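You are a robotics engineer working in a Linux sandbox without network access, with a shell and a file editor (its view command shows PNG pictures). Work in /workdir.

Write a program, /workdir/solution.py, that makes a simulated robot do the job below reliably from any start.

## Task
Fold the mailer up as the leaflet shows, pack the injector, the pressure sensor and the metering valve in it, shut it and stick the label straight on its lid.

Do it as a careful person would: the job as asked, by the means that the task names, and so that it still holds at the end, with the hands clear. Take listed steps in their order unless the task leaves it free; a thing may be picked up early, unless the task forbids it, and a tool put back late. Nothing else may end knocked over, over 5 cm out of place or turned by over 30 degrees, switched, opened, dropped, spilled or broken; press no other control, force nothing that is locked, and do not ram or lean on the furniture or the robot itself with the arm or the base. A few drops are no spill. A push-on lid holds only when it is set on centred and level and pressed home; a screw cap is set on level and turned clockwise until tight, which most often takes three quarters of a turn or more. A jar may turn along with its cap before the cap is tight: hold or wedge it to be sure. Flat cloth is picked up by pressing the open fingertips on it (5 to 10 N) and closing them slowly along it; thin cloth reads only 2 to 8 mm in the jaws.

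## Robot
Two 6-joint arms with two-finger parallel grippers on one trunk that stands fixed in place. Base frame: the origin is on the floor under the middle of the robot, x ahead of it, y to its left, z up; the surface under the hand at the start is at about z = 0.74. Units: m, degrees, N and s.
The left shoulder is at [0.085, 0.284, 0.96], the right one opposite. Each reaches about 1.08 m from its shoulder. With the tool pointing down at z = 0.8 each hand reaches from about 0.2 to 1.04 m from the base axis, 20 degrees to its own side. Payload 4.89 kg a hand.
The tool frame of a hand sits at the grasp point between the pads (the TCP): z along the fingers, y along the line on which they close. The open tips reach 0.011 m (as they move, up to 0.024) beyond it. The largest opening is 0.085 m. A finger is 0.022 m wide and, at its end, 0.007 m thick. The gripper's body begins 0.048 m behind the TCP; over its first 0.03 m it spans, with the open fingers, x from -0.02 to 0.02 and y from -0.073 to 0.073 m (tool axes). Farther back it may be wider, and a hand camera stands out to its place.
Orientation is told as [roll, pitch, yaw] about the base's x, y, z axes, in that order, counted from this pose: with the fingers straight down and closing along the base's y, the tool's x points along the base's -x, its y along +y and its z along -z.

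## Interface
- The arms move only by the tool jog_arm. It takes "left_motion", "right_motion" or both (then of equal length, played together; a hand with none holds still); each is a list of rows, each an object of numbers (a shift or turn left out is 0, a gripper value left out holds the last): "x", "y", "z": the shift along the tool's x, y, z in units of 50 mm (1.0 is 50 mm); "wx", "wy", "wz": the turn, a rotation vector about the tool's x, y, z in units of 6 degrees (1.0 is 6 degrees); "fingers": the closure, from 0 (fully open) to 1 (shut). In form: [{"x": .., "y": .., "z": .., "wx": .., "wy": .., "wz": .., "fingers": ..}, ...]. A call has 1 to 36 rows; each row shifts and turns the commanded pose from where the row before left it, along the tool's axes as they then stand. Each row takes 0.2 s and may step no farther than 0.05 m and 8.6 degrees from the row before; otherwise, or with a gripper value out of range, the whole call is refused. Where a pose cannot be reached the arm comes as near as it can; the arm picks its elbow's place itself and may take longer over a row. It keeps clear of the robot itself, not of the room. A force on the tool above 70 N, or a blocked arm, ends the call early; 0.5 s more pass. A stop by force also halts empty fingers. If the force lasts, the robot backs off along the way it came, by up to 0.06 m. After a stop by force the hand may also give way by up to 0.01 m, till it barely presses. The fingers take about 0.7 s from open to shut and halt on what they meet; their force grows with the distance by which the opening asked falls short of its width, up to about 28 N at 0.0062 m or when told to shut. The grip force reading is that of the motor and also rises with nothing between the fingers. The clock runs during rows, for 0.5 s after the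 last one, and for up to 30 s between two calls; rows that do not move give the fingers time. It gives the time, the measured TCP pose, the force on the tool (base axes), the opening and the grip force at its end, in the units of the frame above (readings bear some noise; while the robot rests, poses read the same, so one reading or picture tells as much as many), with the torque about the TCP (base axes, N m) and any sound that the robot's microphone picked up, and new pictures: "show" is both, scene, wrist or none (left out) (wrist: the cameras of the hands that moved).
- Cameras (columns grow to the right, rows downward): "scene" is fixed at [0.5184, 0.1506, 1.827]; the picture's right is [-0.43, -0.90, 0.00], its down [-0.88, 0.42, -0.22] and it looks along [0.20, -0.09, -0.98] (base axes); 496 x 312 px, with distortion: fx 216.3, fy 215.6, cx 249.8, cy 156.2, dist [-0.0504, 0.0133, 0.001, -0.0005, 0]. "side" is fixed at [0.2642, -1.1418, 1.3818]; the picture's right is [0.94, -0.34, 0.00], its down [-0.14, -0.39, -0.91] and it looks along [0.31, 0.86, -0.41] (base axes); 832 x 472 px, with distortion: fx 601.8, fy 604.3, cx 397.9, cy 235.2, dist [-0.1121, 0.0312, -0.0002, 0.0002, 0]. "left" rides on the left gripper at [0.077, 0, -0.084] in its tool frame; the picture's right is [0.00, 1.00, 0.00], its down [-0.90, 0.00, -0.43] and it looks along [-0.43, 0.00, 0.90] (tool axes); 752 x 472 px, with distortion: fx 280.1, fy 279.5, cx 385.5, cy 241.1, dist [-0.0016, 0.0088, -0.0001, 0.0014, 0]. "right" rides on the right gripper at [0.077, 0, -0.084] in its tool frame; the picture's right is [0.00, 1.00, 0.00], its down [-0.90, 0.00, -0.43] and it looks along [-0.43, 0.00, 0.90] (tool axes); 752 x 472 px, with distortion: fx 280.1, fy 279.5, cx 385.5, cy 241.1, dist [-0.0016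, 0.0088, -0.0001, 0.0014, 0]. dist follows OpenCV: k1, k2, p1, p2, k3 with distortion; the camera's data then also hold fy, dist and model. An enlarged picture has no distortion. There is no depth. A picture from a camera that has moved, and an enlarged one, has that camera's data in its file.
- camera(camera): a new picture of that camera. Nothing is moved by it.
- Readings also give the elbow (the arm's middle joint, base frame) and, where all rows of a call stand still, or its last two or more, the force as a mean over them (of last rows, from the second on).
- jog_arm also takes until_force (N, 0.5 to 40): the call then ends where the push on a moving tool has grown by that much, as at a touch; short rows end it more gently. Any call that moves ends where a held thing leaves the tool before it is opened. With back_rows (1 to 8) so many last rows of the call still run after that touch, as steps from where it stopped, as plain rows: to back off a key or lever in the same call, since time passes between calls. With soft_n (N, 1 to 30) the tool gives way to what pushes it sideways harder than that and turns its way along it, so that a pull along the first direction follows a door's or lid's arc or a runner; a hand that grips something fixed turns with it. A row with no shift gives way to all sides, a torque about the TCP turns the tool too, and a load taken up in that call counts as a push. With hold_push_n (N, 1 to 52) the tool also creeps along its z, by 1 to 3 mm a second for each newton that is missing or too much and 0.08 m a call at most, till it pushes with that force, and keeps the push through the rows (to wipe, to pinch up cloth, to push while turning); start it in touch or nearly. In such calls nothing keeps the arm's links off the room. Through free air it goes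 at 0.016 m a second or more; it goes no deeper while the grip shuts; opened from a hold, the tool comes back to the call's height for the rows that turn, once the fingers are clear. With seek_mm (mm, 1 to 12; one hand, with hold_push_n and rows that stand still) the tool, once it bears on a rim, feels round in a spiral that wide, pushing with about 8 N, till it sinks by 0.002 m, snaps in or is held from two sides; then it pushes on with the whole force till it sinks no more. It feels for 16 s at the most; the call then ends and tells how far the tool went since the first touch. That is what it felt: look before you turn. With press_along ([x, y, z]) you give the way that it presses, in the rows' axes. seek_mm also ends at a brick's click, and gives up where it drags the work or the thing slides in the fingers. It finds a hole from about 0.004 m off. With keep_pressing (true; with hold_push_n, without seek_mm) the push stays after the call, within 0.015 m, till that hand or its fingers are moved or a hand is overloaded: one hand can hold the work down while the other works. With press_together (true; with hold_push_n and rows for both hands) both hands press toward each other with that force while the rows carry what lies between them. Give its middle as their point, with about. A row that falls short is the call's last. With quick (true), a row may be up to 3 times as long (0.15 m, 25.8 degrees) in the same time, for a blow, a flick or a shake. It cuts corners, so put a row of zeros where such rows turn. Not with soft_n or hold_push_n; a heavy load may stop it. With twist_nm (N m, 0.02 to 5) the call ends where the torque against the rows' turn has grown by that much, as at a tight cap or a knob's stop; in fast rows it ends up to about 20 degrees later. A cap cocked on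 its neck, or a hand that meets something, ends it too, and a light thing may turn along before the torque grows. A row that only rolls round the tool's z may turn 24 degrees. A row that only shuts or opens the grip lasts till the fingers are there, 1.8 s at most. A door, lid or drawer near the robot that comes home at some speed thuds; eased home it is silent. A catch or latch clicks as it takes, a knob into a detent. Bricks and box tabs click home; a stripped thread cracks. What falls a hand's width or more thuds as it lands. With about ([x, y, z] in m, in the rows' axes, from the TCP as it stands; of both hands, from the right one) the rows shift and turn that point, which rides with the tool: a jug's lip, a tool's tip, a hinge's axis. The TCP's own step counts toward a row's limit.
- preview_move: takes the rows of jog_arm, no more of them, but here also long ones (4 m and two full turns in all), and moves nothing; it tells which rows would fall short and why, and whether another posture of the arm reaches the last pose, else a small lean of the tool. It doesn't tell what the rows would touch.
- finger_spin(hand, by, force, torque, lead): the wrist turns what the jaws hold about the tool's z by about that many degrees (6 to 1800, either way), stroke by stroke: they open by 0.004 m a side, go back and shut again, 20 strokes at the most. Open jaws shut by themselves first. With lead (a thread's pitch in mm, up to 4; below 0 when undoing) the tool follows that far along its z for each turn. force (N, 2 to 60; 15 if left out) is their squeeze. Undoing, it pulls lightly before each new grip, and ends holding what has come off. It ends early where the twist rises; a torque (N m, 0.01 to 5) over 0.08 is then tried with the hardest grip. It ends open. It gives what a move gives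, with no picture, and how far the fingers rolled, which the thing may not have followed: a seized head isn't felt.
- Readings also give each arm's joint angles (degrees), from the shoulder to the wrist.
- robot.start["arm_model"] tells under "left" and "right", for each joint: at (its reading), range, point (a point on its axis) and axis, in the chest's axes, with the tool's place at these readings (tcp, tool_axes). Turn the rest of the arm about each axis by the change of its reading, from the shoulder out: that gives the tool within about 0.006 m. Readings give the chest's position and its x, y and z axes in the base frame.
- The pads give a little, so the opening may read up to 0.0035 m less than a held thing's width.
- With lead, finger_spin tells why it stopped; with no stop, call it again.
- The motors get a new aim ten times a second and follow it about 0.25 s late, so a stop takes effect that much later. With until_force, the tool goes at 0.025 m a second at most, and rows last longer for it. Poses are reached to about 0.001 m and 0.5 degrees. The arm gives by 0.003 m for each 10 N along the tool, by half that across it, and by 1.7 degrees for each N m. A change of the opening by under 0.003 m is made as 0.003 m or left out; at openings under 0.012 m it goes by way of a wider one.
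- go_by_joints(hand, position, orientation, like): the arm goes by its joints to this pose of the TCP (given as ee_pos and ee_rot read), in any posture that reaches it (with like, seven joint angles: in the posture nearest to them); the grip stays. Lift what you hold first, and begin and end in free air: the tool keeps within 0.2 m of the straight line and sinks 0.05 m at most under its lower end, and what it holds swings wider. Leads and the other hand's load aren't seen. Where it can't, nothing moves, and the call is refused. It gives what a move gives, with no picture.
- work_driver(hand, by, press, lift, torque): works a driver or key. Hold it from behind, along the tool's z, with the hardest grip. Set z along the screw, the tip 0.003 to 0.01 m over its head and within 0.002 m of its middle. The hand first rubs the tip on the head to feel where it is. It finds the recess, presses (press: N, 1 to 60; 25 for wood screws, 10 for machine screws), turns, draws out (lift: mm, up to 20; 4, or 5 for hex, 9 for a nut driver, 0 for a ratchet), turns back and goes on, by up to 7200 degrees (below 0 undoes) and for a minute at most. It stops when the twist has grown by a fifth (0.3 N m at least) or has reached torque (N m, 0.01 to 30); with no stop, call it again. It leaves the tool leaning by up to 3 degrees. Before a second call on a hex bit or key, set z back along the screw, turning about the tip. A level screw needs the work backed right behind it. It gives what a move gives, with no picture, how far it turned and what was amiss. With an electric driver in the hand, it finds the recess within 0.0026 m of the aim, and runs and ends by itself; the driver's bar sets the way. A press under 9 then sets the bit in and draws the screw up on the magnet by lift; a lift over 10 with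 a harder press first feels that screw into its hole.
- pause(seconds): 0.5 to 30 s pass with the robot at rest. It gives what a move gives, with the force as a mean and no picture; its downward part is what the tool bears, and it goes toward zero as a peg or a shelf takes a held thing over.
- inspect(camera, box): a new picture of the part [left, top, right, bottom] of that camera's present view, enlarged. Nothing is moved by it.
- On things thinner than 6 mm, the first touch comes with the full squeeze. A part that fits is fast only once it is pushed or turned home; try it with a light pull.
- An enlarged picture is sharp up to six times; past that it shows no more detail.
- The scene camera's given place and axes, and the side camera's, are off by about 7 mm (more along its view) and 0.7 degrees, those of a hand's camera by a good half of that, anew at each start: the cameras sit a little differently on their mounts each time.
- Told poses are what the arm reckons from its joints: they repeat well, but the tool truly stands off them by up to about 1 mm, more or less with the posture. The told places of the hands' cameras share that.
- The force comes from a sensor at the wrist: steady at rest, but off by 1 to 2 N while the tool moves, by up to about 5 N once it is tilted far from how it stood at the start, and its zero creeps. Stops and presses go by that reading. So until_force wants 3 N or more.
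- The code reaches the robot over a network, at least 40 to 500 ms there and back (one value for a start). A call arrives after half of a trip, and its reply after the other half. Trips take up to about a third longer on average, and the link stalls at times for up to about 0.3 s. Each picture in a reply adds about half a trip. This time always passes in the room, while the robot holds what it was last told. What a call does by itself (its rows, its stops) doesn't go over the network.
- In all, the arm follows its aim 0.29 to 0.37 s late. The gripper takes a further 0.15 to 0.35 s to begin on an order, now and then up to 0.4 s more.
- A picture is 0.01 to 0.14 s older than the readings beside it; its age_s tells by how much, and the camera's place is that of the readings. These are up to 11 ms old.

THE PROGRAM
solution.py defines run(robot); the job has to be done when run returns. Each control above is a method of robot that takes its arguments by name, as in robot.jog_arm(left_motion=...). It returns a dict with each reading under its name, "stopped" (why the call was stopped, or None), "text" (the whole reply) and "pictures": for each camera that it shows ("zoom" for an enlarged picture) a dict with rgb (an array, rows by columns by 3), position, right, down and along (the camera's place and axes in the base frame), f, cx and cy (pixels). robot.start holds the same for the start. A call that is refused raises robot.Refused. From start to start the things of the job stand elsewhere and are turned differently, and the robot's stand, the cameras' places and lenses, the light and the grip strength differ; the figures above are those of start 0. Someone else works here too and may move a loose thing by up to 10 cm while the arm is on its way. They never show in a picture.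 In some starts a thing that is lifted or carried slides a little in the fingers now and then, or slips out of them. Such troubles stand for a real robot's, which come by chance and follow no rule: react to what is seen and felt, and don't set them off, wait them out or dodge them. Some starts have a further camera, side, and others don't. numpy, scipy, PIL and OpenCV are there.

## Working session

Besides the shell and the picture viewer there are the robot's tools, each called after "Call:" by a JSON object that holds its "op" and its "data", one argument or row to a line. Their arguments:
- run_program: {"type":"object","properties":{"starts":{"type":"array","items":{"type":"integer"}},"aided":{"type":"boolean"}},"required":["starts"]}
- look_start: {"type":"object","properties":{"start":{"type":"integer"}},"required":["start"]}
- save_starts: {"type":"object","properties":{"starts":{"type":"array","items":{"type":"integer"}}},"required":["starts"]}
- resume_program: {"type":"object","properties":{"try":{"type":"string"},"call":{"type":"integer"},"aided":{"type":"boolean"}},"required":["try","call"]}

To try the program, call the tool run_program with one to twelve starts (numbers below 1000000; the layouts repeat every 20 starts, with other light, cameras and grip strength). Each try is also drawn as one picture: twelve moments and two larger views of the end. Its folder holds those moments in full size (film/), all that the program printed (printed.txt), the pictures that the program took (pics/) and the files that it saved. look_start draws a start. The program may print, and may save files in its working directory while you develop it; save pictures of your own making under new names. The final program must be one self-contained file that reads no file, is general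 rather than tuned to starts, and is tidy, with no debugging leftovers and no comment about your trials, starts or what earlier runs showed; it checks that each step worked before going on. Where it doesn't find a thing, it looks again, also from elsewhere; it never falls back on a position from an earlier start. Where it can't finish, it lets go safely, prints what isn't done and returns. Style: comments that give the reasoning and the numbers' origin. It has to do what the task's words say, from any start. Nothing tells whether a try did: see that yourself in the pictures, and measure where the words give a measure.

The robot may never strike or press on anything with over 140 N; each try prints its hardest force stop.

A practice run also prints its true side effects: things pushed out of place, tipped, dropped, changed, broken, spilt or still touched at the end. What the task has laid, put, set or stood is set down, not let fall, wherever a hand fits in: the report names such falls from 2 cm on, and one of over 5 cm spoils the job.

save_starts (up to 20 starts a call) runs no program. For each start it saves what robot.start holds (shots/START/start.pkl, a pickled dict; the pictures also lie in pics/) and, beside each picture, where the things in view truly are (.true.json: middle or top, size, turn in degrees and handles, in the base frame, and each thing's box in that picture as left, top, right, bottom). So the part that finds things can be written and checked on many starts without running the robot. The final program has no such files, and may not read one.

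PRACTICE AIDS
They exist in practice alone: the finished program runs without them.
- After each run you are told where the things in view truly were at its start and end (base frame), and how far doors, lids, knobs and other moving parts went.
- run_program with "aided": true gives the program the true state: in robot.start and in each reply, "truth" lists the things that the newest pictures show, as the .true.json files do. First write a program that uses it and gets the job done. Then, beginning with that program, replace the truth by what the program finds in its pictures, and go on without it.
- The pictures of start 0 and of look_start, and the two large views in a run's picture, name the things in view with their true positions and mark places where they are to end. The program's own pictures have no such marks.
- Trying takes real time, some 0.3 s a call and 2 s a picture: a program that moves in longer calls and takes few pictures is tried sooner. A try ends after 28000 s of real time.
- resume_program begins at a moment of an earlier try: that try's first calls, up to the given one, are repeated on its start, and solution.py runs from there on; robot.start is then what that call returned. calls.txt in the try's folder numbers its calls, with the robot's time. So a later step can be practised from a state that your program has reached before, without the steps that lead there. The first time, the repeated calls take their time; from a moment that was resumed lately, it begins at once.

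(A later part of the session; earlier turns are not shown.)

```bash
cd /workdir && cat src/lib.py src/box.py
```

```text
import math, pickle
import numpy as np, cv2
from scipy.spatial.transform import Rotation as Rot

DOWN = np.diag([-1.0, 1.0, -1.0])

def rot(axis, deg):
    a = np.asarray({'x': (1, 0, 0), 'y': (0, 1, 0), 'z': (0, 0, 1)}[axis] if isinstance(axis, str) else axis, float)
    return Rot.from_rotvec(a / np.linalg.norm(a) * math.radians(deg)).as_matrix()

def from_rpy(r, p, y):
    return rot('z', y) @ rot('y', p) @ rot('x', r) @ DOWN

def to_rpy(R):
    return Rot.from_matrix(R @ DOWN.T).as_euler('xyz', degrees=True)

def V(*a):
    return np.array(a, float)

class Rig:
    def __init__(s, robot):
        s.robot = robot
        s.last = robot.start
        s.cmd = {h: s.pose(h) for h in ('left', 'right')}
        s.truth = {}
        s.note(robot.start)
    def note(s, r):
        for t in r.get('truth') or []:
            s.truth[t['name']] = t
    def pose(s, h):
        return V(*s.last[h + '_ee_pos']), from_rpy(*s.last[h + '_ee_rot'])
    def force(s, h):
        return V(*s.last[h + '_contact_force'])
    def gap(s, h):
        return s.last[h + '_finger_gap']
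    def sync(s, h):
        s.cmd[h] = s.pose(h)
    def move(s, left=None, right=None, step=0.04, turn=8.0, **kw):
        """paths: lists of (p, R, closure) with None for 'as before'"""
        paths = {h: p for h, p in (('left', left), ('right', right)) if p is not None}
        n = max(len(p) for p in paths.values())
        rows = {h: [] for h in paths}
        cur = {h: s.cmd[h] for h in paths}
        for i in range(n):
            seg, k = {}, 1
            for h, path in paths.items():
                w = tuple(path[i]) + (None,) * 3 if i < len(path) else (None,) * 3
                p0, R0 = cur[h]
                p1 = p0 if w[0] is None else np.asarray(w[0], float)
                R1 = R0 if w[1] is None else w[1]
                rv = Rot.from_matrix(R0.T @ R1).as_rotvec()
                k = max(k, math.ceil(np.linalg.norm(p1 - p0) / step - 1e-6), math.ceil(np.degrees(np.linalg.norm(rv)) / turn - 1e-6))
                seg[h] = (p0, R0, p1, rv, w[2]); cur[h] = (p1, R1)
            for h, (p0, R0, p1, rv, g) in seg.items():
                for j in range(k):
                    R = R0 @ Rot.from_rotvec(rv * j / k).as_matrix()
                    d = R.T @ (p1 - p0) / k / 0.05
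                    w = np.degrees(rv) / k / 6
                    row = dict(zip(('x', 'y', 'z', 'wx', 'wy', 'wz'), map(float, np.r_[d, w])))
                    if g is not None:
                        row['fingers'] = float(g)
                    rows[h].append(row)
        N = len(next(iter(rows.values())))
        for a in range(0, N, 36):
            r = s.robot.jog_arm(**{h + '_motion': rows[h][a:a + 36] for h in rows}, **kw)
            s.last = r; s.note(r)
            extra = [l[:200] for l in r['text'].split('\n') if not l.startswith(('left_', 'right_', 'chest', 'clock', 'left joints', 'right joints'))]
            if extra: print('   >>', extra)
            elif r['stopped']: print('   >>', r['stopped'])
            if r['stopped']:
                for h in paths: s.sync(h)
                return r
        s.cmd.update(cur)
        return r
    def say(s, tag='', hands=('left', 'right')):
        r = s.last
        out = f"[{tag}] t={r['clock']}"
        for h in ([hands] if isinstance(hands, str) else hands):
            e = (s.pose(h)[0] - s.cmd[h][0]) * 1000
            out += f" | {h[0].upper()} {r[h+'_ee_pos']} {r[h+'_ee_rot']} e={np.round(e,1).tolist()} F={r[h+'_contact_force']} g={r[h+'_finger_gap']}"
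        if r['stopped']: out += ' STOP: ' + str(r['stopped'])[:70]
        extra = [l for l in r['text'].split('\n') if not l.startswith(('left_', 'right_', 'chest', 'clock', 'left joints', 'right joints', 'stopped'))]
        print(out, extra if extra else '')
    def angles(s, r=None):
        r = r or s.last
        print('   ang:', {t['name'][7:]: t['now'] for t in r.get('truth') or [] if abs(t.get('now', 0)) > 0.9}, [(t['centre'], t['yaw'], t['tilt']) for t in r.get('truth') or [] if t['name'] == 'mailer'])

SHUT, PAD_X, PAD_Y = 1.0, 11.0, 6.7
def sind(a): return math.sin(math.radians(a))
def cosd(a): return math.cos(math.radians(a))
def reach_of_tips(gap):
    return 10.5 + math.sqrt(57.5 ** 2 - (gap / 2 - 5.7) ** 2) - 44

def tool(az=0, lean=0, spin=0):
    """tool axes in the box frame; az: where the wrist leans to (0 right, 90 back)"""
    return rot(V(-sind(az), cosd(az), 0), lean) @ rot('z', 90 + spin) @ DOWN

class Frame:
    def __init__(s, xy, yaw, z=0.74):
        s.o, s.yaw, s.B = V(xy[0], xy[1], z), yaw, rot('z', yaw)
    def world(s, p):
        return s.o + s.B @ np.asarray(p, float) / 1000
    def local(s, p):
        return s.B.T @ (np.asarray(p, float) - s.o) * 1000
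    def at(s, p, T, gap=0.0, on=None, finger=None):
        """finger: a direction that picks the one finger whose tip is meant"""
        p = np.asarray(p, float)
        half = PAD_Y + gap / 2 if finger is None else PAD_Y / 2
        if on is not None:
            n = np.asarray(on, float)
            p = p + n * (PAD_X * abs(n @ T[:, 0]) + half * abs(n @ T[:, 1]))
        if finger is not None:
            p = p - T[:, 1] * np.sign(T[:, 1] @ np.asarray(finger, float)) * (gap + PAD_Y) / 2
        return s.world(p - T[:, 2] * reach_of_tips(gap)), s.B @ T, 1 - gap / 85
UP = V(0, 0, 1)
def truth_frame(g):
    t = g.truth['mailer']
    return Frame(t['centre'], t['yaw'])
def dbg(g, tag, az=30, el=25, pic=1, **kw):
    r = g.last
    short = lambda n: ''.join(w[0] for w in n.split()[1:]) if n.count(' ') > 1 else n[7:]
    ang = ' '.join(f"{short(t['name'])}={t['now']:.0f}" for t in r.get('truth') or [] if abs(t.get('now', 0)) > 1.5)
    box = [f"({t['centre'][0]:.3f} {t['centre'][1]:.3f} {t['yaw']} t{t['tilt']})" for t in r.get('truth') or [] if t['name'] == 'mailer']
    hands = ' '.join(f"{h[0].upper()} F{np.round(g.force(h)).astype(int).tolist()} e{np.linalg.norm(g.pose(h)[0] - g.cmd[h][0]) * 1000:.0f} g{g.gap(h) * 1000:.0f}" for h in ('left', 'right'))
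    print(f"[{tag}] t={r['clock']:.0f} {ang} {''.join(box)} {hands}")
    if 'SIM' in globals():
        g.robot.contacts()
        if pic: g.robot.shot(tag, az, el, **kw)
    elif pic == 2:
        c = g.side = getattr(g, 'side', None) or (g.robot.start.get('pictures') or {}).get('side') or g.robot.camera(camera='side')['pictures']['side']
        b = truth_frame(g); p = b.world(kw.get('at', (0, 0, 50))) - V(*c['position']); z = p @ c['along']
        x, y, w = c['f'] * (p @ c['right']) / z + c['cx'], c['f'] * (p @ c['down']) / z + c['cy'], kw.get('span', 0.5) / z * c['f'] / 2
        g.robot.inspect(camera='side', box=[int(x - w), int(y - w * 0.63), int(x + w), int(y + w * 0.63)])
def save(g, name):
    if 'SIM' in globals(): g.robot.save(name)
```

```bash
cd /workdir && cat src/walls.py src/roll.py src/r1.py src/r3.py src/r4.py src/r5.py
```

```text
HAND = {1: 'right', -1: 'left'}
def long_wall(side, angle, r, u):
    """point on the outer face of a long wall (side +1 back, -1 front) and that face's normal"""
    d, n = V(0, side * cosd(angle), sind(angle)), V(0, side * sind(angle), -cosd(angle))
    return V(u, side * 49.2, 1.45) + r * d + 1.45 * n, n

def sided(s, az, lean, spin=0):
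    return tool(az if s > 0 else 180 - az, lean, s * spin)

def park(b, s):
    return b.at((s * 170, -40, 190), sided(s, 0, 15))

def back_wall(g, b, edge):
    TR, TL, TB = tool(-90, 40), tool(180, 52), tool(160, 50, 4)
    tilt = 12
    def over(a, up=0):
        n = V(0, -sind(a), cosd(a))
        return b.at(V(-20, edge, 0) + (edge + 78) * V(0, -cosd(a), -sind(a)) + (2.9 + up) * n, TR, on=n)
    def scoop(u, z):
        return b.at((u, 211, z), TL, 85, on=UP, finger=-UP)
    g.move(right=[over(0, 110), over(0, 10)], left=[scoop(-115, 110), scoop(-115, 3)])
    g.move(right=[over(0)] + [over(a) for a in range(3, tilt + 1, 3)]); dbg(g, 'tilt', pic=0)
    g.move(left=[scoop(-72, 3)])
    TH = tool(-90, 58)
    g.move(right=[over(a) for a in range(tilt - 3, -1, -3)] + [over(0, 20), b.at((-20, 0, 25), TH, on=UP), b.at((-20, 0, 8), TH, on=UP)]); dbg(g, 'rest', pic=0)
    g.move(right=[b.at((-20, 0, -4), TH, on=UP)], step=0.004); dbg(g, 'held', pic=2)
    def lift(a, r=163, T=TL):
        p, n = long_wall(1, a, r, -72)
        return b.at(p + n * 16 * cosd(a), T, 85, on=n, finger=-UP)
    def push(a, r, u=-70, T=TB):
        p, n = long_wall(1, a, r, u)
        return b.at(p, T, on=n)
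    g.move(left=[lift(a) for a in (15, 30, 45, 60, 75)] + [lift(90, 163, TB)]); dbg(g, '90', pic=0)
    g.move(left=[lift(92, 95, TB), (None, None, SHUT)]); dbg(g, 'shut', pic=0)
    g.move(left=[push(94, 42)] + [push(a, 42) for a in (105, 120, 130, 140, 146)]); dbg(g, '146', pic=2)
    g.move(left=[push(a, 42) for a in (130, 110, 90, 72)] + [push(66, 42), push(66, 55, -175), b.at((-175, -10, 110), sided(-1, 0, 35))])
    g.move(right=[b.at((-20, 0, 15), TH, on=UP), b.at((20, -130, 70), tool(-90, 50))]); dbg(g, 'off', pic=0)

def hold(g, b, s, u, v=18, lean=10, force=40):
    T, h = tool(-90, lean), HAND[s]
    g.move(**{h: [b.at((s * u, v, 110), T, 85, on=UP), b.at((s * u, v, 8), T, 85, on=UP)]})
    g.move(**{h: [b.at((s * u, v, -4), T, 85, on=UP)]}, step=0.004)
    g.move(**{h: [()] * 5}, hold_push_n=force, press_along=(g.cmd[h][1].T @ -UP).tolist(), keep_pressing=True)

def unhold(g, b, s):
    h = HAND[s]
    g.sync(h)
    p, R = g.cmd[h]
    g.move(**{h: [(p + V(0, 0, 0.025),), ()]}, step=0.01)
    g.sync(h)
    g.move(**{h: [(p + V(0, 0, 0.11),), park(b, s)]})

def drag(g, b, to):
    T = tool()
    W = lambda f, s, z: (f.at((s * 185, 25, z), T)[0], DOWN, 1)
    g.move(left=[W(b, -1, 120), W(b, -1, 8)], right=[W(b, 1, 120), W(b, 1, 8)])
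    g.move(left=[W(b, -1, -3)], right=[W(b, 1, -3)], step=0.003)
    n = max(2, int(np.linalg.norm(to.o - b.o) / 0.006), int(abs(to.yaw - b.yaw) / 2))
    fs = [Frame(b.o + (to.o - b.o) * k, b.yaw + (to.yaw - b.yaw) * k) for k in np.linspace(0, 1, n + 1)[1:]]
    g.move(left=[W(f, -1, -3) for f in fs], right=[W(f, 1, -3) for f in fs]); dbg(g, 'dragged', pic=0)
    g.move(left=[W(to, -1, 10), W(to, -1, 120)], right=[W(to, 1, 10), W(to, 1, 120)])

def front_wall(g, b):
    hold(g, b, -1, 60)
    def push(a, lean, r=40):
        p, n = long_wall(-1, a, r, 20)
        return b.at(p, tool(-90, lean), on=n)
    T = tool(-90, 55)
    g.move(right=[b.at((20, -135, -25), T), b.at((20, -86, -25), T)] + [push(a, 55) for a in (0, 20, 40, 60, 80)] +
           [push(100, 45), push(120, 35), push(135, 30, 42), push(146, 30, 44)]); dbg(g, 'front')
    g.move(right=[push(a, 30, 42) for a in (125, 100, 75)] + [b.at((20, -95, 70), tool(-90, 30))]); dbg(g, 'front off', pic=0)

def ear_point(s, side, wall, fold, rho=30, h=16):
    hinge, n = long_wall(side, wall, h, s * 100.2)
    e, m = V(s, 0, 0) * cosd(fold) - n * sind(fold), V(s, 0, 0) * sind(fold) + n * cosd(fold)
    return hinge - 1.45 * n + rho * e + 1.45 * m, m

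def ears(g, b, s):
    h = HAND[s]
    def at(side, wall, fold, az, lean, off=0):
        p, m = ear_point(s, side, wall, fold, rho=32, h=14)
        return b.at(p + m * off, sided(s, az, lean), on=m)
    T = sided(s, -70, 28)
    g.move(**{h: [b.at((s * 135, -105, 90), T), b.at((s * 134, -80, 15), T)] +
              [at(-1, *w) for w in ((78, 10, -70, 28), (78, 40, -45, 30), (76, 70, -20, 30), (74, 100, 0, 28), (71, 130, 10, 18), (67, 155, 20, 8), (62, 175, 0, 0))]}); dbg(g, 'front ear', 60 * s + 180, 50, at=(s * 90, 0, 30), span=0.3)
    g.move(**{h: [at(-1, 76, 150, 0, 0, 8), b.at((s * 70, -15, 75), tool())]})
    T0 = sided(s, 10, 48)
    g.move(**{h: [b.at((s * 170, 0, 75), T0), b.at((s * 170, 88, 40), T0), b.at((s * 132, 84, 16), T0)] +
              [at(1, *w) for w in ((76, 10, 10, 48), (76, 40, 5, 46), (74, 70, -10, 40), (72, 100, -30, 30), (69, 130, -50, 20), (65, 155, -70, 15), (60, 175, -70, 15))]}); dbg(g, 'back ear', 60 * s, 50, at=(s * 90, 0, 30), span=0.3)
    g.move(**{h: [at(1, 74, 150, -70, 15, 8), b.at((s * 70, 10, 85), sided(s, -70, 15))]}); dbg(g, 'ears done', pic=2)


def press(g, h, force, rows=5, **kw):
    g.move(**{h: [()] * rows}, hold_push_n=force, press_along=(g.cmd[h][1].T @ -UP).tolist(), **kw)

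def brace(g, b, s, force=30):
    h = HAND[s]
    def at(a, down):
        lean = min(10, max(0, (a - 69) * 0.45))
        v, z = 49.2 + 42.8 * cosd(a) - 31 * sind(a), 1.45 + 42.8 * sind(a) + 31 * cosd(a)
        return b.at((s * 100.2, 0.4 * lean, z - down), tool(-90, lean, 90 * s), 2 * (v - PAD_Y))
    g.move(**{h: [at(56, -60), at(56, -6)]})
    g.move(**{h: [at(56, 13)]}, step=0.004); dbg(g, 'on ears', pic=0)
    g.move(**{h: [at(a, 13) for a in (62, 68, 74, 80, 86, 91, 96)] + [()] * 4}); dbg(g, 'closed', pic=0)
    g.move(**{h: [at(93, 12), (), ()]})
    dbg(g, 'braced', 60, 20, pic=1, at=(s * 100, 0, 50), span=0.3)

def flap_point(s, outer, bend, rho, v=0):
    """point on the outside face of the inner end wall, and that face's normal"""
    d = lambda a: V(s * cosd(a), 0, sind(a))
    n = -d(outer + bend + 90)
    return V(s * 103.6, v, 1.45) + 53.1 * d(outer) + 6.6 * d(outer + bend / 2) + rho * d(outer + bend) + 1.45 * n, n

def on_flap(b, s, outer, bend, rho, v, az, lean, off=0):
    p, n = flap_point(s, outer, bend, rho, v)
    return b.at(p + off * n, sided(s, az, lean), on=n)

def raise_flap(g, b, s, edge):
    h = HAND[s]
    view = dict(az=10 * s, el=15, at=(s * 100, 0, 50), span=0.3)
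    T = sided(s, -90, 58)
    u = s * 192
    edge = (edge - b.world((u, 0, 0))[0]) * 1000 / b.B[0, 1]
    g.move(**{h: [b.at((u, -120, 110), T), b.at((u, -100, -20), T), b.at((u, edge - 12, -20), T), b.at((u, edge - 12, 0), T), b.at((u - s * 2, edge - 14, 20), T)] +
              [on_flap(b, s, *w) for w in ((35, 0, 30, -26, -80, 58), (50, 0, 30, -28, -60, 56), (65, 0, 32, -26, -40, 50), (80, 0, 36, -14, -20, 42), (97, 10, 38, 0, 0, 32), (104, 25, 38, 0, 0, 25))]}); dbg(g, 'raised', **view)
    g.move(**{h: [on_flap(b, s, *w) for w in ((90, 10, 38, 0, 0, 35), (70, 0, 38, 0, 0, 48), (50, 0, 42, 0, 0, 55, 5))] + [park(b, s)]}); dbg(g, 'rest', **view)

def tip(g, b, h):
    p, R = g.pose(h)
    return b.local(p + R[:, 2] * 0.0237)

def flat(s, lean, spin=None):
    return rot('x', 14) @ sided(s, 0, lean, -90 * s if spin is None else spin)

def roll_over(g, b, s):
    h = HAND[s]
    def at(outer, bend, rho, lean):
        p, n = flap_point(s, outer, bend, rho, -2)
        return b.at(p, flat(s, lean), on=n)
    g.move(**{h: [b.at((s * 228, -20, 140), flat(s, 30)), b.at((s * 222, -2, 36), flat(s, 42))] +
              [at(*w) for w in ((32, 4, 36, 42), (45, 6, 34, 44), (60, 3, 34, 44), (75, 6, 38, 42), (90, 12, 42, 36), (92, 45, 44, 28))]}); dbg(g, 'up', pic=1)
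    g.move(**{h: [at(91, 70, 43, 18), at(91, 90, 41, 8)]}); dbg(g, 'bent', pic=0)
    g.move(**{h: [at(91, 110, 38, 2), at(90, 135, 34, 0)]}); dbg(g, 'down', pic=1)

def latch(g, b, s):
    h = HAND[s]
    home = lambda u, z, lean=0, dv=0: b.at((s * (u - PAD_X), dv - 2, z), flat(s, lean))
    push = lambda: -s * g.force(h) @ b.B[:, 0]
    here = lambda: (s * tip(g, b, h)[0] + PAD_X, tip(g, b, h)[2])
    g.move(**{h: [home(69, 24, -3), home(69, 12, -7), home(84, 13, -7)]}, step=0.005); dbg(g, f'foot {tip(g, b, h).round(1)}', pic=1)
    for u in (91, 97, 100, 102.5, 105):
        g.move(**{h: [home(u, min(here()[1] + 1.5, 18), -7)]}, step=0.004); dbg(g, f'foot {tip(g, b, h).round(1)}', pic=0)
        if push() > 16 and here()[0] > 94: break
    z = here()[1]
    g.move(**{h: [home(u, z - 9, -7)]}, step=0.004); dbg(g, f'drag {tip(g, b, h).round(1)}', pic=0)
    u, z = here()
    g.move(**{h: [home(u - 5, z, -7), home(u - 5, 30, -3), home(u + 1, 30, 1)]}, step=0.005); dbg(g, f'upright {tip(g, b, h).round(1)}', pic=0)
    u = here()[0] + 2.5 * (push() > 2) + 4 * (push() <= 2)
    for z in (14, 7):
        r = g.move(**{h: [home(u, z, 1, 0.12 * max(0, 16 - z))]}, step=0.004); dbg(g, f'{z} {tip(g, b, h).round(1)}', pic=0)
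        if 'click' in r['text']: break
    u, z = here()
    g.move(**{h: [home(u - 5, z), home(u - 12, z + 4), home(u - 12, 70)]}); dbg(g, 'off', pic=2, at=(s * 100, 0, 50), span=0.3)

def press_top(g, b, s):
    h = HAND[s]
    at = lambda z: b.at((s * 98, 0.12 * max(0, 56 - z), z), flat(s, 0), on=UP)
    g.move(**{h: [at(68), at(56), at(38)]}, step=0.008); dbg(g, 'top', pic=0)
    g.move(**{h: [at(56), at(75)]})

def pin(g, b, s, force=40):
    h = HAND[s]
    at = lambda z: b.at((s * 72, -2, z), flat(s, 0, 90), on=UP)
    g.move(**{h: [(g.cmd[h][0] + V(0, 0, 0.04),), b.at((s * 95, -30, 120), tool(-90, 20)), at(100), at(10)]})
    g.move(**{h: [at(-4)]}, step=0.004)
    press(g, h, force, keep_pressing=True); dbg(g, 'pinned', pic=1)

def unbrace(g, b, s):
    h = HAND[s]
    g.sync(h); p, R = g.cmd[h]
    g.move(**{h: [(p + V(0, 0, 0.045),), ()]}, step=0.006)
    g.sync(h)
    g.move(**{h: [(p + V(0, 0, 0.12), None, SHUT)]}); dbg(g, 'free', pic=0)

def slide(g, s, by):
    h = HAND[s]
    p, R = g.cmd[h]
    g.move(**{h: [(p + by,)]}, step=0.006, hold_push_n=40, press_along=(R.T @ -UP).tolist())

def run(robot):
    g = Rig(robot)
    drag(g, truth_frame(g), Frame((0.618, -0.03), -90))
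    back_wall(g, truth_frame(g), -15)
    front_wall(g, truth_frame(g))
    save(g, 'walls')
    ears(g, truth_frame(g), 1)
    unhold(g, truth_frame(g), -1)
    hold(g, truth_frame(g), 1, 100)
    ears(g, truth_frame(g), -1)
    save(g, 'ears')

def run(robot):
    if 'SIM' in globals(): robot.preset({'front wall': (136, 54), 'back wall': (136, 59), 'ear': (172, 88)})
    g = Rig(robot)
    g.note(robot.camera(camera='scene'))
    b = truth_frame(g)
    if 'SIM' in globals(): hold(g, b, -1, 100)
    raise_flap(g, truth_frame(g), 1, EDGE)
    unhold(g, b, -1); dbg(g, 'free', pic=0)
    hold(g, truth_frame(g), 1, 35)
    raise_flap(g, truth_frame(g), -1, EDGE)
    slide(g, 1, V(0.06, 0, 0))
    unhold(g, truth_frame(g), 1); dbg(g, 'slid', pic=0)
    brace(g, truth_frame(g), -1)
    roll(g, truth_frame(g), 1)
    save(g, 'pinch')
EDGE = 0.603
def run(robot):
    if 'SIM' in globals(): robot.preset({'front wall': (130, 54), 'back wall': (146, 66), 'ear': (172, 88), 'outer wall': (104, 50)})
    g = Rig(robot)
    g.note(robot.camera(camera='scene'))
    brace(g, truth_frame(g), -1)
    roll_over(g, truth_frame(g), 1)
    press(g, 'left', 44, keep_pressing=True); dbg(g, 'firm', pic=0)
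    latch(g, truth_frame(g), 1)
    press_top(g, truth_frame(g), 1)
    unbrace(g, truth_frame(g), -1)
    pin(g, truth_frame(g), 1)
    roll_over(g, truth_frame(g), -1)
    latch(g, truth_frame(g), -1)
    press_top(g, truth_frame(g), -1)
    unhold(g, truth_frame(g), 1)
    dbg(g, 'end', pic=2)
def run(robot):
    g = Rig(robot)
    g.note(robot.camera(camera='scene'))
    b, s, h = Frame((0.670, -0.031), -91), 1, 'right'
    home = lambda u, z, lean=0, dv=0: b.at((s * (u - PAD_X), dv - 2, z), flat(s, lean))
    push = lambda: -s * g.force(h) @ b.B[:, 0]
    here = lambda: (s * tip(g, b, h)[0] + PAD_X, tip(g, b, h)[2])
    u, z = here()
    g.move(right=[home(u + 1, z, -7)], step=0.004); dbg(g, f'push {tip(g, b, h).round(1)}', pic=0)
    press(g, 'left', 14, rows=8, keep_pressing=True); dbg(g, 'eased', pic=0)
    for dz in (3, 6, 9, 12):
        g.move(right=[home(u + 1.5, z - dz, -7)], step=0.004); dbg(g, f'drag {tip(g, b, h).round(1)}', pic=0)
    u, z = here()
    g.move(right=[home(u - 7, z + 2, -7), home(u - 14, z + 6), home(u - 14, 70)]); dbg(g, 'off', pic=0)
    press_top(g, truth_frame(g), 1)
```

```bash
cd /workdir && cat runs/033_start14/printed.txt | cut -c1-220; echo; cat runs/034_start14/printed.txt | cut -c1-220; echo; tail -12 runs/034_start14/calls.txt | cut -c1-150; echo; cat runs/031_start14/printed.txt | cut -c1-220
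```

```text
[foot [70.7 -1.2 14.6]] t=164 riw=66 rwt=95 row=89 rfe=89 lbe=87 lfe=90 low=48 rbe=89 (0.670 -0.031 -91.0 t0) L F[-8, 2, 44] e0 g27 R F[3, 9, 4] e3 g0
[foot [73.3 -2.5 15.1]] t=166 riw=68 rwt=94 row=89 rfe=89 lbe=87 lfe=89 low=48 rbe=89 (0.670 -0.033 -91.0 t0) L F[-6, -3, 44] e2 g27 R F[3, 19, -1] e6 g0
[foot [80.9 -2.3 15.9]] t=167 riw=97 row=89 rwt=74 rfe=89 lbe=87 low=48 lfe=89 rbe=89 (0.670 -0.033 -91.0 t0) L F[-6, -3, 43] e2 g27 R F[1, 15, -2] e5 g0
[foot [86.8 -2.2 16.4]] t=168 riw=110 row=90 rwt=70 rfe=90 lbe=87 low=48 lfe=89 rbe=90 (0.670 -0.033 -91.0 t0) L F[-6, -2, 43] e2 g27 R F[0, 8, -1] e2 g0
[foot [87.2 -2.4 16.5]] t=169 riw=110 row=90 rwt=70 rfe=90 lbe=87 low=48 lfe=89 rbe=90 (0.670 -0.033 -91.0 t0) L F[-6, -3, 43] e2 g27 R F[2, 14, -1] e4 g0
[foot [87.5 -2.5 17.2]] t=170 riw=110 row=90 rwt=70 rfe=90 lbe=87 low=48 lfe=89 rbe=90 (0.670 -0.034 -91.0 t1) L F[-5, -4, 43] e2 g26 R F[2, 20, -2] e6 g0
[drag [87.9 -2.3 14.8]] t=172 riw=110 row=90 rwt=70 rfe=90 lbe=87 lfe=89 rbe=90 low=47 (0.670 -0.034 -91.0 t0) L F[-4, -6, 42] e3 g26 R F[-3, 17, 15] e9 g0
[upright [86.1 -2.5 30. ]] t=174 rwt=70 riw=108 row=90 rfe=89 lbe=86 lfe=88 low=40 rbe=89 (0.670 -0.034 -91.0 t1) L F[-5, -2, 42] e2 g26 R F[1, 10, 0] e3 g0
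[14 [87.  -1.8 21.5]] t=176 riw=108 rwt=70 row=90 rfe=90 lbe=86 lfe=88 rbe=90 low=40 (0.670 -0.034 -91.0 t0) L F[-4, -4, 43] e3 g27 R F[-4, 7, 14] e8 g0
[7 [86.9 -1.7 21.3]] t=177 riw=108 rwt=70 row=90 rfe=90 lbe=86 lfe=88 rbe=90 low=40 (0.670 -0.034 -91.0 t0) L F[-3, -5, 42] e3 g26 R F[-9, 3, 29] e14 g0
[off] t=180 lbe=86 lfe=88 low=40 rwt=70 riw=108 row=90 (0.671 -0.034 -91.0 t0) L F[-5, -3, 44] e3 g27 R F[0, 0, 0] e1 g0
   >> ['stops so far: 1, the hardest at 70 N', 'stopped in row 9 (right hand): the force on the tool passed its limit at 70 N (the readings are from after the stop); the commanded pose is now the measured one']
[top] t=183 rwt=71 lbe=86 lfe=88 low=40 riw=107 row=90 rfe=89 rbe=89 (0.671 -0.034 -91.0 t0) L F[-2, 0, 7] e3 g22 R F[-4, -1, 6] e0 g0
   >> ['stops so far: 1, the hardest at 70 N']

[push [87.3 -2.2 16.6]] t=169 riw=110 row=90 rwt=70 lbe=87 low=48 lfe=89 (0.670 -0.033 -91.0 t0) L F[-6, -3, 43] e0 g27 R F[0, 12, -1] e0 g0
[eased] t=172 riw=110 row=90 rwt=70 lbe=86 lfe=88 low=37 (0.670 -0.034 -91.0 t0) L F[2, -5, 15] e1 g22 R F[0, 8, 0] e1 g0
[drag [88.1 -1.9 14.8]] t=173 riw=110 row=90 rwt=70 lbe=85 lfe=87 low=36 (0.670 -0.034 -91.0 t0) L F[2, -6, 14] e1 g22 R F[0, 10, 4] e1 g0
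[drag [88.1 -1.8 14.7]] t=174 riw=109 row=90 rwt=71 lbe=85 lfe=87 low=35 fw=91 (0.670 -0.034 -91.0 t0) L F[2, -5, 14] e1 g22 R F[-2, 8, 9] e4 g0
[drag [87.9 -1.2 13.9]] t=175 riw=107 row=90 rwt=73 lbe=85 lfe=87 low=35 fw=91 (0.670 -0.034 -91.0 t0) L F[2, -5, 14] e1 g22 R F[-1, 7, 14] e6 g0
[drag [87.8 -0.8 13.4]] t=176 riw=106 row=90 rwt=74 lbe=85 lfe=87 low=35 fw=91 (0.670 -0.034 -91.0 t0) L F[2, -5, 14] e1 g22 R F[0, 8, 19] e9 g0
[off] t=177 lbe=85 lfe=86 rwt=75 low=34 riw=104 row=90 (0.670 -0.034 -91.0 t0) L F[1, -2, 15] e1 g22 R F[0, 0, 0] e2 g0
   >> ['heard: click']
[top] t=180 rwt=95 lbe=85 lfe=86 low=34 riw=85 row=90 (0.670 -0.034 -91.0 t0) L F[3, -4, 13] e1 g22 R F[-13, 0, 34] e16 g0

71 166.8 s jog_arm
72 167.8 s jog_arm
73 168.0 s camera
74 169.2 s jog_arm
75 171.6 s jog_arm
76 172.7 s jog_arm
77 173.7 s jog_arm
78 174.8 s jog_arm
79 175.8 s jog_arm
80 177.4 s jog_arm
81 180.1 s jog_arm
82 181.3 s jog_arm

[foot [-80.1  -2.5  13.1]] t=193 liw=95 rwt=95 low=89 lwt=76 lfe=89 lbe=89 riw=86 row=89 fw=90 (0.672 -0.035 -91.0 t0) L F[-2, -13, 5] e3 g0 R F[-7, 7, 39] e2 g0
[foot [-82.8  -2.5  12.9]] t=194 liw=103 rwt=95 low=89 lwt=72 lfe=89 lbe=89 riw=86 row=89 fw=90 (0.672 -0.035 -91.0 t0) L F[-3, -14, 5] e4 g0 R F[-7, 7, 39] e2 g0
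[foot [-86.8  -2.2  12.3]] t=195 liw=107 low=90 rwt=95 lwt=73 lfe=89 lbe=89 riw=85 row=89 fw=90 (0.672 -0.035 -91.0 t0) L F[-2, -12, 5] e2 g0 R F[-8, 7, 39] e2 g0
[foot [-87.   -2.1  12.3]] t=196 liw=106 low=90 rwt=95 lwt=74 lfe=89 lbe=89 riw=85 row=89 (0.672 -0.035 -90.0 t0) L F[0, -18, 3] e5 g0 R F[-7, 7, 39] e2 g0
[upright [-84.7  -1.9  24.3]] t=198 liw=105 rwt=95 low=90 lwt=74 lfe=89 lbe=89 riw=85 row=89 (0.672 -0.031 -90.0 t3) L F[3, -23, -6] e5 g0 R F[-5, 10, 39] e2 g0
[18 [-87.1  -2.2  16.5]] t=199 liw=105 low=90 rwt=95 lwt=74 lfe=89 lbe=89 riw=85 row=89 (0.672 -0.031 -90.0 t1) L F[1, -14, 0] e3 g0 R F[-4, 15, 39] e5 g0
[13 [-88.   -2.1  13.4]] t=200 liw=104 low=90 rwt=95 lwt=75 lfe=89 lbe=89 riw=85 row=89 (0.672 -0.031 -90.0 t0) L F[0, -12, 3] e1 g0 R F[-4, 17, 38] e5 g0
[8 [-88.   -1.7  11.2]] t=202 liw=102 low=90 rwt=95 lwt=77 lfe=89 lbe=89 riw=85 row=89 fw=90 (0.673 -0.031 -90.0 t0) L F[-3, -12, 8] e3 g0 R F[-3, 17, 38] e5 g0
[3 [-87.8  -0.9   9.7]] t=203 liw=102 low=90 rwt=95 lfe=89 lwt=78 lbe=89 riw=85 row=89 fw=90 (0.673 -0.031 -91.0 t0) L F[-4, -10, 16] e7 g0 R F[-4, 16, 39] e5 g0
[off] t=204 liw=101 rwt=96 lwt=78 low=90 lfe=89 lbe=89 riw=84 row=90 fw=90 (0.672 -0.024 -90.0 t17) L F[3, -16, -7] e5 g0 R F[-2, 6, 38] e2 g0
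[top] t=209 liw=101 lwt=78 low=90 lfe=89 row=90 rwt=95 riw=85 lbe=89 fw=90 (0.673 0.001 -93.0 t0) L F[-1, -1, 0] e32 g0 R F[0, 1, 0] e35 g0
[end] t=221 lwt=78 rwt=94 lfe=89 row=90 low=90 liw=101 riw=85 (0.667 0.002 -92.0 t0) L F[0, 0, 1] e1 g0 R F[0, 0, 0] e1 g0
```

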